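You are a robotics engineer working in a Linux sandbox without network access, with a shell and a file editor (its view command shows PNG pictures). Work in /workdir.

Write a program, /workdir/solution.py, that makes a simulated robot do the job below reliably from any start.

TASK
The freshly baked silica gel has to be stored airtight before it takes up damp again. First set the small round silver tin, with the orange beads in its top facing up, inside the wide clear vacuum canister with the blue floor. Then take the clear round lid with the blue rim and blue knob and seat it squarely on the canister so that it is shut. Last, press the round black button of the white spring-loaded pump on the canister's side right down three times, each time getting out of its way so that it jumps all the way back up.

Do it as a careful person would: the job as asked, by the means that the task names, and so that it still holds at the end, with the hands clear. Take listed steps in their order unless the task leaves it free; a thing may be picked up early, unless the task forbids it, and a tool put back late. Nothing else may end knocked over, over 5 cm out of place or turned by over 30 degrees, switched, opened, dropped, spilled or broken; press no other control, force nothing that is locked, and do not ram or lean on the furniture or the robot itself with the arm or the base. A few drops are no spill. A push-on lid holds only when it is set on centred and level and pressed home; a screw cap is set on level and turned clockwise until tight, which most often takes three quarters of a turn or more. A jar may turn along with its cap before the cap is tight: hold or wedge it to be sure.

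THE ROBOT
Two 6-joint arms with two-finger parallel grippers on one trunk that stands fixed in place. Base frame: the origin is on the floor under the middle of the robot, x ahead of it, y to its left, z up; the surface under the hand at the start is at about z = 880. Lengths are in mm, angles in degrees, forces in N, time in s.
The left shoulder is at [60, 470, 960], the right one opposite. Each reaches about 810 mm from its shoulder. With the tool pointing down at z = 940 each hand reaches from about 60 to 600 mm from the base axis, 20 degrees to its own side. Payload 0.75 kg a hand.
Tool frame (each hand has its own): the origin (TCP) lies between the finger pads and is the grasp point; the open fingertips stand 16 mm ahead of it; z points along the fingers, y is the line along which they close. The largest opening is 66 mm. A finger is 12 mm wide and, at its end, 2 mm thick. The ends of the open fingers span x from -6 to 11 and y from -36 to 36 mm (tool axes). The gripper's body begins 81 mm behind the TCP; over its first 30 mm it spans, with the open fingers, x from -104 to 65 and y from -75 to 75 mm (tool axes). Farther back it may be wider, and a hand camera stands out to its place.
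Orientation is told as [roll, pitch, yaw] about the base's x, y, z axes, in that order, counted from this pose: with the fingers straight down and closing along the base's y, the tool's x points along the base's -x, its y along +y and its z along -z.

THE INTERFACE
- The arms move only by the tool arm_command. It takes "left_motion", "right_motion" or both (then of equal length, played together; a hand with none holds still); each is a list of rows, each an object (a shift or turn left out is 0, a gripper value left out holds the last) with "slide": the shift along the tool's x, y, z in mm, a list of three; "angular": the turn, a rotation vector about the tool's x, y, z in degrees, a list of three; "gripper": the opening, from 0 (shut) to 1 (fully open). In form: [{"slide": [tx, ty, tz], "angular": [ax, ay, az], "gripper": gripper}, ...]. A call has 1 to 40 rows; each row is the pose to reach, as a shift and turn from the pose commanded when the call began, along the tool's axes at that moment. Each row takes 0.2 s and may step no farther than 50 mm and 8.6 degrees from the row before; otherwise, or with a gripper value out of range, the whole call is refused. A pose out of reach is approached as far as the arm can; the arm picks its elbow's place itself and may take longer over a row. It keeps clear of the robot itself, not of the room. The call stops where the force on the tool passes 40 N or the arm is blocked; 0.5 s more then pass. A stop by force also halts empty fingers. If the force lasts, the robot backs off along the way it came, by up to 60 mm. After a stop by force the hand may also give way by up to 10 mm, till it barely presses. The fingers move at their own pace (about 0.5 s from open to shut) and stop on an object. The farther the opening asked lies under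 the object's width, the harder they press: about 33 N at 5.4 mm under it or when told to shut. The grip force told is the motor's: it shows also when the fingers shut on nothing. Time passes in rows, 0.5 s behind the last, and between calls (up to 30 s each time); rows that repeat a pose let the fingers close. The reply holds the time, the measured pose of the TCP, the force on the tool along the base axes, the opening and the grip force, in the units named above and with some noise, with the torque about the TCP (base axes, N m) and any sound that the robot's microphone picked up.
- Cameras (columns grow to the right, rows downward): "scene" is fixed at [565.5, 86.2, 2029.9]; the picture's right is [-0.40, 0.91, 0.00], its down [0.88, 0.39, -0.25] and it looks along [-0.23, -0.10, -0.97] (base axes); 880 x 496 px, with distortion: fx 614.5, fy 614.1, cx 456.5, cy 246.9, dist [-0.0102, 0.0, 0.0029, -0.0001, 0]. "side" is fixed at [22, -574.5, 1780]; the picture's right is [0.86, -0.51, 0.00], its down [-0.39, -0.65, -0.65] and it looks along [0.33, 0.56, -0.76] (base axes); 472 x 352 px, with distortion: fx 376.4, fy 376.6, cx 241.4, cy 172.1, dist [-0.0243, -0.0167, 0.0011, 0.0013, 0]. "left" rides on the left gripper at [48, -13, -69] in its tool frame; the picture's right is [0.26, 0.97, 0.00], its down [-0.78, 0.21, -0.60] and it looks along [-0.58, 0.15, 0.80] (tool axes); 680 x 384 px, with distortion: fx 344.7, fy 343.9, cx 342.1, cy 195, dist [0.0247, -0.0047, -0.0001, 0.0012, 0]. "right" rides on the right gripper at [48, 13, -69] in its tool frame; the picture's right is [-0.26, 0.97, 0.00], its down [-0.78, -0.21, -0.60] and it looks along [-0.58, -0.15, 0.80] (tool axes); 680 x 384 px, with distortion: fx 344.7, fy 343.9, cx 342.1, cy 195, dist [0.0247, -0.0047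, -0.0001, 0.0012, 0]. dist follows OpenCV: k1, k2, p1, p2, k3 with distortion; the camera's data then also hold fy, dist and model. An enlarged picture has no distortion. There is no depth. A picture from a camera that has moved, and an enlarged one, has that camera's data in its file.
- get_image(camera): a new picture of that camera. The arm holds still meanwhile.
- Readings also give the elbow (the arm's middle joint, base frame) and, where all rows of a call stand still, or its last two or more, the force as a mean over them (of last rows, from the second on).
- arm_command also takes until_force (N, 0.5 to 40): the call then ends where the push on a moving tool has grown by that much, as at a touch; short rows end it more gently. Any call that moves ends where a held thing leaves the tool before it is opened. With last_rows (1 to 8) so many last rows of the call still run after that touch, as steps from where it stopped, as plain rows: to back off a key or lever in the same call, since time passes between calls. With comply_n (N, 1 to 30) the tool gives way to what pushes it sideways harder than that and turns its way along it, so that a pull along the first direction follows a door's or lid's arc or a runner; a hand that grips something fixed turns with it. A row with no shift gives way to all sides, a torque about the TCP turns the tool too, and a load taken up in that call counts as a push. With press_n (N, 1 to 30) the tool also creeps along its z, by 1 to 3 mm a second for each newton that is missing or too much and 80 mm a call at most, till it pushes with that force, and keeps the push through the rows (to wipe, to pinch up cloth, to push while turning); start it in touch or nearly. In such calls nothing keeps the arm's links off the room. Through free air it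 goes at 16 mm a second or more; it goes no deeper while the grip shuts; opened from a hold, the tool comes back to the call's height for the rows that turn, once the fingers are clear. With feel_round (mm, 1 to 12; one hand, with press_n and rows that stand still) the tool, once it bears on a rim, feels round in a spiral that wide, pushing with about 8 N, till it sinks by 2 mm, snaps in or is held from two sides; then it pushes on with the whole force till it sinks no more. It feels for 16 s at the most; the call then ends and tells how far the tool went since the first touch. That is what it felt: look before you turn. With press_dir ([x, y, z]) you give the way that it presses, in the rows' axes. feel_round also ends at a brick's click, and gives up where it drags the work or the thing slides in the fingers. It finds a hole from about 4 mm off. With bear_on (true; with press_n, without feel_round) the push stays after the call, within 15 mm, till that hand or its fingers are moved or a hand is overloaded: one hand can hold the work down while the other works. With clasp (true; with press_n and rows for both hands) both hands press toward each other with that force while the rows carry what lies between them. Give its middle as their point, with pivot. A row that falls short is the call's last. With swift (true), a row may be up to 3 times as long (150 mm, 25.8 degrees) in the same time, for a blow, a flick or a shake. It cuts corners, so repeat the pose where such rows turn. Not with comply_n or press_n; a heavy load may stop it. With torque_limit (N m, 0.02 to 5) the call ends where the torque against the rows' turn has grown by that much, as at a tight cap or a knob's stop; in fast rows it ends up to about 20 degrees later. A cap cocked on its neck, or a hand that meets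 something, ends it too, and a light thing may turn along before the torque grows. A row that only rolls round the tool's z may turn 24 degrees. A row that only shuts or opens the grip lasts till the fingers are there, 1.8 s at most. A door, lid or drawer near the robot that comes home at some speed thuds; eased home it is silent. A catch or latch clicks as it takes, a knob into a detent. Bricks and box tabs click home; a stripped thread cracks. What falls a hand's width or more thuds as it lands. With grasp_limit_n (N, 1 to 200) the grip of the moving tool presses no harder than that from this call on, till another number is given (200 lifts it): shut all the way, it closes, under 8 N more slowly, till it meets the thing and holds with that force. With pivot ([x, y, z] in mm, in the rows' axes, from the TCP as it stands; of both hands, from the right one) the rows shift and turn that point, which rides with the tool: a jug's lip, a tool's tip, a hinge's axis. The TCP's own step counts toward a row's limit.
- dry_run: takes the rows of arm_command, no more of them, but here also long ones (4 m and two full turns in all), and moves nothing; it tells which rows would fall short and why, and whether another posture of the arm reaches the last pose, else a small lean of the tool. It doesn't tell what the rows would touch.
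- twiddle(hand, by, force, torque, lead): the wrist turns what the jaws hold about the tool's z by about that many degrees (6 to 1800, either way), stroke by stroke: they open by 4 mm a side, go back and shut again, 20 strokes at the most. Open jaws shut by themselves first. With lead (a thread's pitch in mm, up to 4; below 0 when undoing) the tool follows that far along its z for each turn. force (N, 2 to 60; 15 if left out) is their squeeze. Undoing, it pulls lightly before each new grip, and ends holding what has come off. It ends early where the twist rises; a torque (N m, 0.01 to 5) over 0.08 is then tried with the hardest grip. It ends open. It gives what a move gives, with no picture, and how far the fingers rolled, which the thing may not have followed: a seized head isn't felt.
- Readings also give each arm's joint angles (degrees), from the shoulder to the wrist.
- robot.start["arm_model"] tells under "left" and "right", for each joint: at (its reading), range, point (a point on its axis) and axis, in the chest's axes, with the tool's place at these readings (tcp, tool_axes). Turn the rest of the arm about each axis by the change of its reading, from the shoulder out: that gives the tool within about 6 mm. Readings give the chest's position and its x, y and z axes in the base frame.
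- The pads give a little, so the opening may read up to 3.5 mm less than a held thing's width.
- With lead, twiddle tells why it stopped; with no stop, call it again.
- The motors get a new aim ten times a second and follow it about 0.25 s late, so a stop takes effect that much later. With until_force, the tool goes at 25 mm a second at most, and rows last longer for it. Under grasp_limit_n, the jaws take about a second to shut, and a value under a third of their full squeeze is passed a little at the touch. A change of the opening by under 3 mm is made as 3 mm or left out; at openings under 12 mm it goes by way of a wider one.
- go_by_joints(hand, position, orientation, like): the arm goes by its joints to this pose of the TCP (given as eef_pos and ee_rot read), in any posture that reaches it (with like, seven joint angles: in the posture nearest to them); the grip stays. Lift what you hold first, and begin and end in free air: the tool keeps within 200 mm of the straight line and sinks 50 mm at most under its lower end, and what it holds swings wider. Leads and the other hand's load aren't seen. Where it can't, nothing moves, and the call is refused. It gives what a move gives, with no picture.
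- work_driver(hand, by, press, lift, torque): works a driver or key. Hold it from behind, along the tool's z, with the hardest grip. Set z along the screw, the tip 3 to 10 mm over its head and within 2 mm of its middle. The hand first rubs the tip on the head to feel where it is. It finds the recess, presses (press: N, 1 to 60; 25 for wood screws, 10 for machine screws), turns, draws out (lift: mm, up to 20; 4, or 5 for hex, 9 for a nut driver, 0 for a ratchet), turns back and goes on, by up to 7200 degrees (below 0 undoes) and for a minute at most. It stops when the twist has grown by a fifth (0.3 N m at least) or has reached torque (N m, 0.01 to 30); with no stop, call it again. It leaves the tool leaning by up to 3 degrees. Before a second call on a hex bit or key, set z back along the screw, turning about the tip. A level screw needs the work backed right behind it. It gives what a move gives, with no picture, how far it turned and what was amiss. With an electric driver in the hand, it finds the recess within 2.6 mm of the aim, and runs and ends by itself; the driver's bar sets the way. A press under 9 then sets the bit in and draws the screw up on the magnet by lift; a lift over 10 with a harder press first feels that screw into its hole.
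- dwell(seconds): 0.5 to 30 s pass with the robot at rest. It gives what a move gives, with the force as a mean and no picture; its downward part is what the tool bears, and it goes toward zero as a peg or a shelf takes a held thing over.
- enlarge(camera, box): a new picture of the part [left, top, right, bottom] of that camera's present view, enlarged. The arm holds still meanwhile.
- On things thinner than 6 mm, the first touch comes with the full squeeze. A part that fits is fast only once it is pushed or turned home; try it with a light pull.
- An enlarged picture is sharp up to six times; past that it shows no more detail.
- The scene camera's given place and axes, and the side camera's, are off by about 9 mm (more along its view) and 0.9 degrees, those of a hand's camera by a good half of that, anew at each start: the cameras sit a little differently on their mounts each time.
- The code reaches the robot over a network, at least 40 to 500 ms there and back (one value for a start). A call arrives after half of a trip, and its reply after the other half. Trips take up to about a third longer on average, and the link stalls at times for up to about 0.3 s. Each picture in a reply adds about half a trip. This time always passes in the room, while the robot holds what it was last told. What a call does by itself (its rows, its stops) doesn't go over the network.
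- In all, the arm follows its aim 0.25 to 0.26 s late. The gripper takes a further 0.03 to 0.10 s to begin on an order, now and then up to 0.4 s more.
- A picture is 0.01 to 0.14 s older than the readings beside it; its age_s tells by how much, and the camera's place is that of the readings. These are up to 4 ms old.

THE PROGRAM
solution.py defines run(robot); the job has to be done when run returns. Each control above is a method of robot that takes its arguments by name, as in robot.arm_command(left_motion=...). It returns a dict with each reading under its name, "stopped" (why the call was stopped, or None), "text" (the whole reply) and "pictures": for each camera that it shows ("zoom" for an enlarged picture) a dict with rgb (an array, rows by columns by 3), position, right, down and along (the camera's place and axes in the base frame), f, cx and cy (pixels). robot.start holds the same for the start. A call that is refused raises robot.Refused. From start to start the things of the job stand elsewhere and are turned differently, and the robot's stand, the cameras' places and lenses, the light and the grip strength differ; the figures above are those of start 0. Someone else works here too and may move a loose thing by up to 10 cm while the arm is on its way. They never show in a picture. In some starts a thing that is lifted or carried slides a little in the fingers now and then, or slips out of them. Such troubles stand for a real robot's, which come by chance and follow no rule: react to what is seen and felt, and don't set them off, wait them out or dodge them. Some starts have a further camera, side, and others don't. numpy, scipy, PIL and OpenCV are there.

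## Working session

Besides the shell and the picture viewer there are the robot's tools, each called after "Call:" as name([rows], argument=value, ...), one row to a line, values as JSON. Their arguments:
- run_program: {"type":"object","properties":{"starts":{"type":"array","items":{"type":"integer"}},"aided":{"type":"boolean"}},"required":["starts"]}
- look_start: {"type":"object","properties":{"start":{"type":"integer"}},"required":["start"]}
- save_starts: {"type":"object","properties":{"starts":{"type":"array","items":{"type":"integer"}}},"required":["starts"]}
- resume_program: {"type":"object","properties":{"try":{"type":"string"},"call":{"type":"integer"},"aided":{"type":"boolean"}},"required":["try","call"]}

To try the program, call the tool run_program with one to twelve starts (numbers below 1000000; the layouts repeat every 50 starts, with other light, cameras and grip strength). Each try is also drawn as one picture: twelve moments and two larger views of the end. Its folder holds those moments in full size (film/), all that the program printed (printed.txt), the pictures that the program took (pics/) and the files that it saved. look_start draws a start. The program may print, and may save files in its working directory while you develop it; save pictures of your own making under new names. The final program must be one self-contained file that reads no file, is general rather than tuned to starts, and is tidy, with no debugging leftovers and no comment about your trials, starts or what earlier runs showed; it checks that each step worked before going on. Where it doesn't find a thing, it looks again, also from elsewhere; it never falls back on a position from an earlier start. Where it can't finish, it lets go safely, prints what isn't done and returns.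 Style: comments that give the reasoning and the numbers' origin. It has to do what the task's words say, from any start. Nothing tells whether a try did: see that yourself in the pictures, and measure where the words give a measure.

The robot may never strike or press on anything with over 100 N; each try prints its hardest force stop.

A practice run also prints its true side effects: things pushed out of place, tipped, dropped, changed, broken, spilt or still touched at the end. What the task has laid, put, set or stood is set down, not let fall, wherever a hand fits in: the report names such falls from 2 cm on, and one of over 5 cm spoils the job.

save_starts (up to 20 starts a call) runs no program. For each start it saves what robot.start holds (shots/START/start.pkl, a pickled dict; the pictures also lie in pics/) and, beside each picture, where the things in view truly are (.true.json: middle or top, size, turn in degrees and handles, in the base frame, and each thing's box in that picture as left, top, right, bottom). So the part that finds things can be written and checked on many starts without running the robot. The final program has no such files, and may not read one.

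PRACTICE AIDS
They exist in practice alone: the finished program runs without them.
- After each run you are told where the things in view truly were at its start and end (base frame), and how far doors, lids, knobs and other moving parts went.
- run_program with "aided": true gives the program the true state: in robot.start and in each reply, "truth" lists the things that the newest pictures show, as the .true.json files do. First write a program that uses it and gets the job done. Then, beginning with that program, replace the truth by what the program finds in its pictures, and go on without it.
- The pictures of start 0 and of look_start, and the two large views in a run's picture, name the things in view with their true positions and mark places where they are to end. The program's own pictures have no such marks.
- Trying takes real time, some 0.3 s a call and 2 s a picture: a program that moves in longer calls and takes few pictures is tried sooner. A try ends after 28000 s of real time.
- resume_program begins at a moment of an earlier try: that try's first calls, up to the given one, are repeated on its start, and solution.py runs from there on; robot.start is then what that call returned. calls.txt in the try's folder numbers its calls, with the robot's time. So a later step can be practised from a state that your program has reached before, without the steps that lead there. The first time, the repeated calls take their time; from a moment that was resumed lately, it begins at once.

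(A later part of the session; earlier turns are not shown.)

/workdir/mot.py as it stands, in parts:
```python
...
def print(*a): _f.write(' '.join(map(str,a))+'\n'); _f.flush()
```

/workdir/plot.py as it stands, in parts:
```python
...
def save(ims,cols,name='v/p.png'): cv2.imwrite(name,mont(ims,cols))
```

Call:
resume_program(try="runs/059_start632", call=160, aided=true)

```text
start 632: the program ran to its end; ended at 184 s after 4 calls; force stops 1, the hardest at 40 N; side effects: none; picture: runs/065_start632/film.png
truly, at the start (base frame, mm): silica gel tin middle [469.0, -254.0, 891.0], turned 119.0 degrees; vacuum canister inside top [420.0, 50.0, 886.0], turned -10.0 degrees; canister lid middle [450.0, 350.0, 898.0], turned 90.0 degrees; vacuum canister middle [416.0, 27.0, 922.0], turned -10.0 degrees; vacuum pump middle [346.0, -90.0, 1014.0], slid to -0.0 (shut 0.0, open 45.0); glue dauber middle [610.0, -480.0, 928.0], turned -90.0 degrees; filament spool middle [710.0, -499.0, 1169.0], turned -180.0 degrees; spiral vase middle [620.0, -350.0, 940.0], turned -43.0 degrees; star knob middle [618.0, 502.0, 897.0], turned 68.0 degrees; star knob middle [620.0, 441.0, 897.0], turned 36.0 degrees; glue tin middle [610.0, -570.0, 885.0], turned 90.0 degrees; star knob middle [619.0, 377.0, 897.0], turned 31.0 degrees; parts tray middle [650.0, 440.0, 889.0], turned -90.0 degrees
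truly, at the end (base frame, mm): silica gel tin middle [450.0, 99.0, 897.0], turned 121.0 degrees; vacuum canister inside top [427.0, 56.0, 886.0], turned -10.0 degrees; canister lid middle [427.0, 56.0, 984.0], turned 57.0 degrees; vacuum canister middle [423.0, 33.0, 922.0], turned -10.0 degrees; vacuum pump middle [351.0, -83.0, 1014.0], slid to -0.0 (shut 0.0, open 45.0); air valve middle [455.0, -101.0, 922.0], slid to -0.0 (shut 0.0, open 2.0); spiral vase middle [620.0, -350.0, 940.0], turned -43.0 degrees; printed gear middle [623.0, -232.0, 893.0], turned -35.0 degrees; printed gear middle [623.0, -170.0, 893.0], turned 75.0 degrees; printed gear middle [623.0, -108.0, 893.0], turned 162.0 degrees; parts tray middle [655.0, -170.0, 889.0], turned -90.0 degrees; assembly bench drawer three middle [485.0, -184.0, 764.0], slid to 0.0 (shut 0.0, open 380.0); printed gear middle [686.0, -235.0, 893.0], turned 105.0 degrees; printed gear middle [687.0, -170.0, 893.0], turned -78.0 degrees; glue dauber middle [610.0, -480.0, 928.0], turned -90.0 degrees; spiral vase middle [720.0, -340.0, 940.0], turned -77.0 degrees
truly, parts that move: vacuum pump slides from 0 (shut) to 45 (open) mm: -0 at the start, -0 to 45 on the way, -0 at the end; air valve slides from 0 (shut) to 2 (open) mm: -0 at the start, -0 to -0 on the way, -0 at the end; assembly bench drawer three slides from 0 (shut) to 380 (open) mm: 0 at the start, 0 to 0 on the way, 0 at the end; assembly bench drawer two slides from 0 (shut) to 380 (open) mm: 0 at the start, 0 to 0 on the way, 0 at the end; printer twenty-one power switch turns from -9 (shut) to 9 (open) degrees: 9 at the start, 9 to 9 on the way, 9 at the end
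tilts 0 0
```

Call:
resume_program(try="runs/059_start736", call=151, aided=true)

```text
start 736: the program ran to its end; ended at 219 s after 4 calls; force stops 0; side effects: none; picture: runs/066_start736/film.png
truly, at the start (base frame, mm): silica gel tin middle [476.0, -370.0, 891.0], turned 50.0 degrees; vacuum canister inside top [540.0, 10.0, 886.0], turned 0.0 degrees; canister lid middle [500.0, 300.0, 898.0], turned 90.0 degrees; vacuum canister middle [540.0, -13.0, 922.0], turned 0.0 degrees; vacuum pump middle [490.0, -140.0, 1014.0], slid to -0.0 (shut 0.0, open 45.0); air valve middle [595.0, -140.0, 922.0], slid to -0.0 (shut 0.0, open 2.0)
truly, at the end (base frame, mm): silica gel tin middle [570.0, 34.0, 897.0], turned 98.0 degrees; vacuum canister inside top [542.0, 10.0, 886.0], turned 0.0 degrees; canister lid middle [542.0, 10.0, 984.0], turned 68.0 degrees; vacuum canister middle [542.0, -13.0, 922.0], turned 0.0 degrees; vacuum pump middle [491.0, -140.0, 1014.0], slid to -0.0 (shut 0.0, open 45.0); air valve middle [596.0, -141.0, 922.0], slid to -0.0 (shut 0.0, open 2.0); spiral vase middle [670.0, -400.0, 940.0], turned -43.0 degrees; printed gear middle [673.0, -282.0, 893.0], turned -35.0 degrees; printed gear middle [673.0, -220.0, 893.0], turned 75.0 degrees; printed gear middle [673.0, -158.0, 893.0], turned 162.0 degrees; parts tray middle [705.0, -220.0, 889.0], turned -90.0 degrees; printed gear middle [736.0, -285.0, 893.0], turned 105.0 degrees; printed gear middle [737.0, -220.0, 893.0], turned -78.0 degrees; spiral vase middle [770.0, -390.0, 940.0], turned -77.0 degrees; glue dauber middle [660.0, -530.0, 928.0], turned -90.0 degrees; printed gear middle [738.0, -159.0, 893.0], turned 28.0 degrees
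truly, parts that move: vacuum pump slides from 0 (shut) to 45 (open) mm: -0 at the start, -0 to 45 on the way, -0 at the end; air valve slides from 0 (shut) to 2 (open) mm: -0 at the start, -0 to -0 on the way, -0 at the end; assembly bench drawer three slides from 0 (shut) to 380 (open) mm: 0 at the start, 0 to 0 on the way, 0 at the end; assembly bench drawer four slides from 0 (shut) to 380 (open) mm: 0 at the start, 0 to 0 on the way, 0 at the end; assembly bench drawer two slides from 0 (shut) to 380 (open) mm: 0 at the start, 0 to 0 on the way, 0 at the end; printer twenty-one power switch turns from -9 (shut) to 9 (open) degrees: 9 at the start, 9 to 9 on the way, 9 at the end
tilts 0 0
```

Call:
resume_program(try="runs/059_start820", call=125, aided=true)

```text
start 820: the program ran to its end; ended at 180 s after 4 calls; force stops 0; side effects: none; picture: runs/067_start820/film.png
truly, at the start (base frame, mm): silica gel tin middle [520.0, -177.0, 891.0], turned 106.0 degrees; vacuum canister inside top [490.0, 60.0, 886.0], turned 0.0 degrees; canister lid middle [450.0, 350.0, 898.0], turned 90.0 degrees; vacuum canister middle [490.0, 37.0, 922.0], turned 0.0 degrees; vacuum pump middle [440.0, -90.0, 1014.0], slid to -0.0 (shut 0.0, open 45.0); glue dauber middle [610.0, -480.0, 928.0], turned -90.0 degrees; filament spool middle [710.0, -499.0, 1169.0], turned -180.0 degrees; spiral vase middle [620.0, -350.0, 940.0], turned -43.0 degrees; glue tin middle [610.0, -570.0, 885.0], turned 90.0 degrees; belt pulley middle [610.0, 250.0, 889.0], turned -79.0 degrees; air valve middle [545.0, -90.0, 922.0], slid to -0.0 (shut 0.0, open 2.0)
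truly, at the end (base frame, mm): silica gel tin middle [503.0, 76.0, 897.0], turned 127.0 degrees; vacuum canister inside top [491.0, 62.0, 886.0], turned -1.0 degrees; canister lid middle [491.0, 62.0, 984.0], turned 61.0 degrees; vacuum canister middle [491.0, 39.0, 922.0], turned -1.0 degrees; vacuum pump middle [440.0, -88.0, 1014.0], slid to -0.0 (shut 0.0, open 45.0); air valve middle [545.0, -89.0, 922.0], slid to -0.0 (shut 0.0, open 2.0); spiral vase middle [620.0, -350.0, 940.0], turned -43.0 degrees; printed gear middle [623.0, -232.0, 893.0], turned -35.0 degrees; printed gear middle [623.0, -170.0, 893.0], turned 75.0 degrees; printed gear middle [623.0, -108.0, 893.0], turned 162.0 degrees; parts tray middle [655.0, -170.0, 889.0], turned -90.0 degrees; printed gear middle [686.0, -235.0, 893.0], turned 105.0 degrees; printed gear middle [687.0, -170.0, 893.0], turned -78.0 degrees; spiral vase middle [720.0, -340.0, 940.0], turned -77.0 degrees; glue dauber middle [610.0, -480.0, 928.0], turned -90.0 degrees; printed gear middle [688.0, -109.0, 893.0], turned 28.0 degrees
truly, parts that move: vacuum pump slides from 0 (shut) to 45 (open) mm: -0 at the start, -0 to 45 on the way, -0 at the end; air valve slides from 0 (shut) to 2 (open) mm: -0 at the start, -0 to -0 on the way, -0 at the end; assembly bench drawer three slides from 0 (shut) to 380 (open) mm: 0 at the start, 0 to 0 on the way, 0 at the end; assembly bench drawer two slides from 0 (shut) to 380 (open) mm: 0 at the start, 0 to 0 on the way, 0 at the end; printer twenty-one power switch turns from -9 (shut) to 9 (open) degrees: 9 at the start, 9 to 9 on the way, 9 at the end
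tilts 0 0
```

Call:
resume_program(try="runs/059_start938", call=131, aided=true)

```text
start 938: the program ran to its end; ended at 182 s after 4 calls; force stops 0; side effects: none; picture: runs/068_start938/film.png
truly, at the start (base frame, mm): silica gel tin middle [438.0, -344.0, 891.0], turned 147.0 degrees; vacuum canister inside top [472.0, -61.0, 886.0], turned -7.0 degrees; canister lid middle [500.0, 300.0, 898.0], turned 90.0 degrees; vacuum canister middle [469.0, -84.0, 922.0], turned -7.0 degrees; vacuum pump middle [404.0, -204.0, 1014.0], slid to -0.0 (shut 0.0, open 45.0); air valve middle [509.0, -216.0, 922.0], slid to -0.0 (shut 0.0, open 2.0)
truly, at the end (base frame, mm): silica gel tin middle [508.0, -32.0, 897.0], turned 173.0 degrees; vacuum canister inside top [473.0, -60.0, 886.0], turned -7.0 degrees; canister lid middle [473.0, -60.0, 984.0], turned 76.0 degrees; vacuum canister middle [470.0, -82.0, 922.0], turned -7.0 degrees; vacuum pump middle [405.0, -203.0, 1014.0], slid to -0.0 (shut 0.0, open 45.0); air valve middle [510.0, -215.0, 922.0], slid to -0.0 (shut 0.0, open 2.0); spiral vase middle [670.0, -400.0, 940.0], turned -43.0 degrees; printed gear middle [673.0, -281.0, 893.0], turned -35.0 degrees; glue dauber middle [660.0, -530.0, 928.0], turned -90.0 degrees; printed gear middle [673.0, -220.0, 893.0], turned 75.0 degrees; parts tray middle [705.0, -220.0, 889.0], turned -90.0 degrees; printed gear middle [736.0, -285.0, 893.0], turned 105.0 degrees; assembly bench drawer three middle [535.0, -234.0, 764.0], slid to 0.0 (shut 0.0, open 380.0); spiral vase middle [770.0, -390.0, 940.0], turned -77.0 degrees; printed gear middle [673.0, -158.0, 893.0], turned 162.0 degrees; filament spool middle [760.0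, -549.0, 1169.0], turned -180.0 degrees
truly, parts that move: vacuum pump slides from 0 (shut) to 45 (open) mm: -0 at the start, -0 to 45 on the way, -0 at the end; air valve slides from 0 (shut) to 2 (open) mm: -0 at the start, -0 to -0 on the way, -0 at the end; assembly bench drawer three slides from 0 (shut) to 380 (open) mm: 0 at the start, 0 to 0 on the way, 0 at the end; assembly bench drawer two slides from 0 (shut) to 380 (open) mm: 0 at the start, 0 to 0 on the way, 0 at the end; printer twenty-one power switch turns from -9 (shut) to 9 (open) degrees: 9 at the start, 9 to 9 on the way, 9 at the end
tilts 0 0
```

Call:
resume_program(try="runs/059_start1014", call=120, aided=true)

```text
start 1014: the program ran to its end; ended at 136 s after 4 calls; force stops 0; side effects: none; picture: runs/069_start1014/film.png
truly, at the start (base frame, mm): silica gel tin middle [430.0, -318.0, 891.0], turned 6.0 degrees; vacuum canister inside top [540.0, 10.0, 886.0], turned 0.0 degrees; canister lid middle [500.0, 300.0, 898.0], turned 90.0 degrees; vacuum canister middle [540.0, -13.0, 922.0], turned 0.0 degrees; vacuum pump middle [490.0, -140.0, 1014.0], slid to -0.0 (shut 0.0, open 45.0); air valve middle [595.0, -140.0, 922.0], slid to -0.0 (shut 0.0, open 2.0)
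truly, at the end (base frame, mm): silica gel tin middle [561.0, 28.0, 897.0], turned 33.0 degrees; vacuum canister inside top [542.0, 10.0, 886.0], turned 0.0 degrees; canister lid middle [542.0, 10.0, 984.0], turned 81.0 degrees; vacuum canister middle [542.0, -13.0, 922.0], turned 0.0 degrees; vacuum pump middle [493.0, -140.0, 1014.0], slid to -0.0 (shut 0.0, open 45.0); air valve middle [598.0, -139.0, 922.0], slid to -0.0 (shut 0.0, open 2.0); spiral vase middle [670.0, -400.0, 940.0], turned -43.0 degrees; printed gear middle [673.0, -281.0, 893.0], turned -35.0 degrees; printed gear middle [673.0, -220.0, 893.0], turned 75.0 degrees; printed gear middle [673.0, -158.0, 893.0], turned 162.0 degrees; parts tray middle [705.0, -220.0, 889.0], turned -90.0 degrees; printed gear middle [736.0, -285.0, 893.0], turned 105.0 degrees; printed gear middle [737.0, -220.0, 893.0], turned -78.0 degrees; spiral vase middle [770.0, -390.0, 940.0], turned -77.0 degrees; glue dauber middle [660.0, -530.0, 928.0], turned -90.0 degrees; printed gear middle [738.0, -158.0, 893.0], turned 28.0 degrees
truly, parts that move: vacuum pump slides from 0 (shut) to 45 (open) mm: -0 at the start, -0 to 45 on the way, -0 at the end; air valve slides from 0 (shut) to 2 (open) mm: -0 at the start, -0 to -0 on the way, -0 at the end; assembly bench drawer three slides from 0 (shut) to 380 (open) mm: 0 at the start, 0 to 0 on the way, 0 at the end; assembly bench drawer two slides from 0 (shut) to 380 (open) mm: 0 at the start, 0 to 0 on the way, 0 at the end; printer twenty-one power switch turns from -9 (shut) to 9 (open) degrees: 9 at the start, 9 to 9 on the way, 9 at the end
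tilts 0 0
```

```bash
cd /workdir && cp old/final_v1.py solution.py && md5sum solution.py && wc -l solution.py && ls runs | tail -25 && ls runs/060_start130
```

```text
5006f978d595071a7bccbc711456c4f0  solution.py
1006 solution.py
054_start44
055_start46
056_start47
057_start48
058_start49
059_start1014
059_start130
059_start222
059_start328
059_start408
059_start526
059_start632
059_start736
059_start820
059_start938
060_start130
061_start222
062_start328
063_start408
064_start526
065_start632
066_start736
067_start820
068_start938
069_start1014
calls.txt
film
film.png
gauge.jpg
jlog.pkl
log.txt
pics
printed.txt
solution.py
```

```bash
cd /workdir && python3 - <<'E'
from PIL import Image, ImageDraw
import glob
ds=sorted(glob.glob('runs/06[0-9]_start*'))
ims=[(d,Image.open(d+'/gauge.jpg').convert('RGB')) for d in ds]
print([i.size for _,i in ims])
W=400
H=int(W*ims[0][1].size[1]/ims[0][1].size[0])
M=Image.new('RGB',(W*4,H*3))
for k,(d,i) in enumerate(ims):
    t=i.resize((W,H)); ImageDraw.Draw(t).text((5,5),d,fill=(255,0,0))
    M.paste(t,((k%4)*W,(k//4)*H))
M.save('gauges_batch2.png')
E
```

```text
[(680, 385), (680, 385), (680, 385), (680, 385), (680, 385), (680, 385), (680, 385), (680, 385), (680, 385), (680, 385)]
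```

View /workdir/gauges_batch2.png

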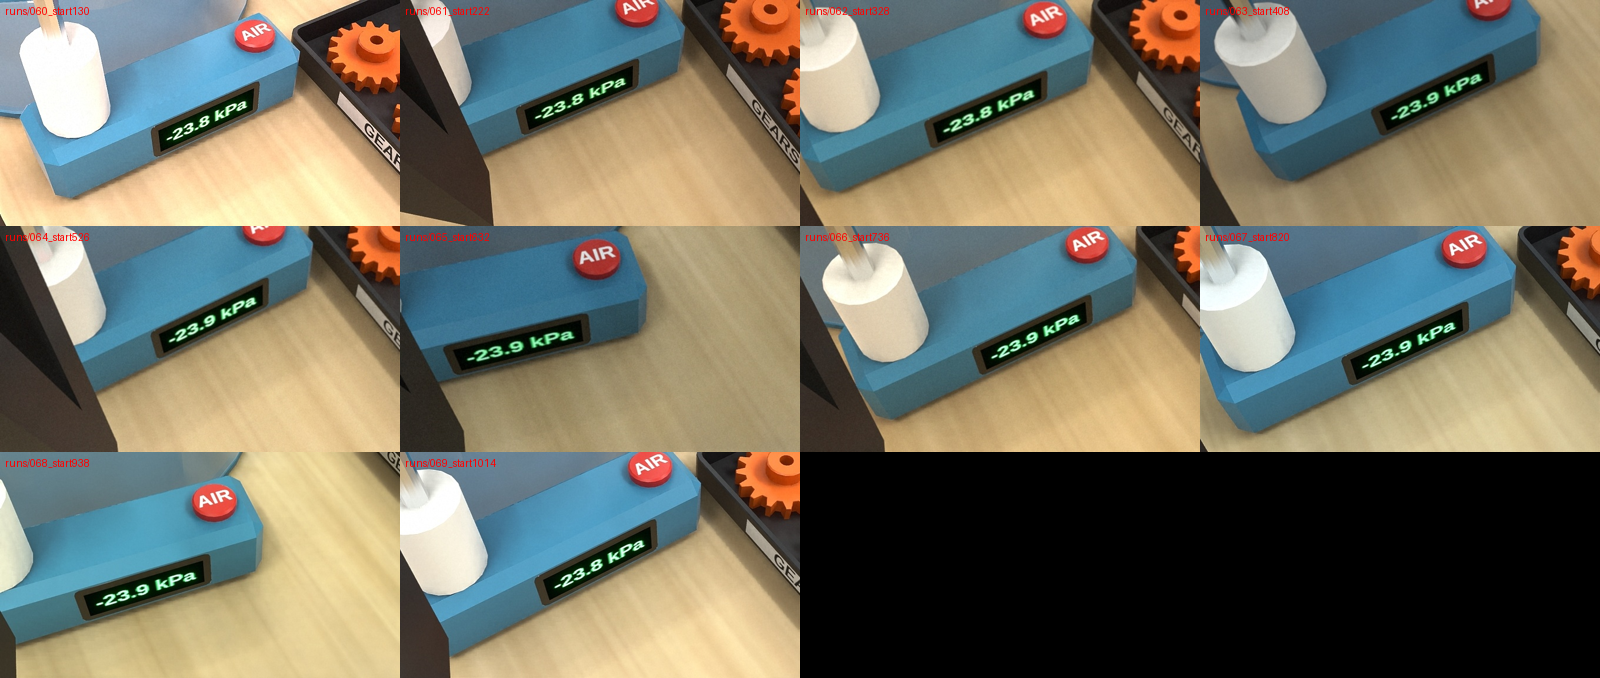

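```bash
cd /workdir && md5sum solution.py runs/059_start130/solution.py runs/059_start1014/solution.py; python3 -m py_compile solution.py && echo compiled; grep -nE "open\(|pickle|imwrite|imread|truth|\.save\(|np\.load|debug|TODO" solution.py; grep -nE "^import|^from" solution.py; grep -niE "start [0-9]|trial|earlier run|practice" solution.py; for d in runs/059_start*; do echo "== $d"; tail -n 8 $d/printed.txt; done
```

```text
5006f978d595071a7bccbc711456c4f0  solution.py
5006f978d595071a7bccbc711456c4f0  runs/059_start130/solution.py
5006f978d595071a7bccbc711456c4f0  runs/059_start1014/solution.py
compiled
10:from collections import namedtuple
11:from itertools import chain, product
13:import cv2
14:import numpy as np
15:from scipy.spatial.transform import Rotation
== runs/059_start1014
== runs/059_start130
what the right hand held has slipped out; looking again
== runs/059_start222
== runs/059_start328
the tin isn't where it was; looking again
== runs/059_start408
== runs/059_start526
== runs/059_start632
what the right hand held has slipped out; looking again
what the right hand held has slipped out; looking again
== runs/059_start736
the tin isn't where it was; looking again
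what the left hand held has slipped out; looking again
== runs/059_start820
== runs/059_start938
the tin isn't where it was; looking again
```

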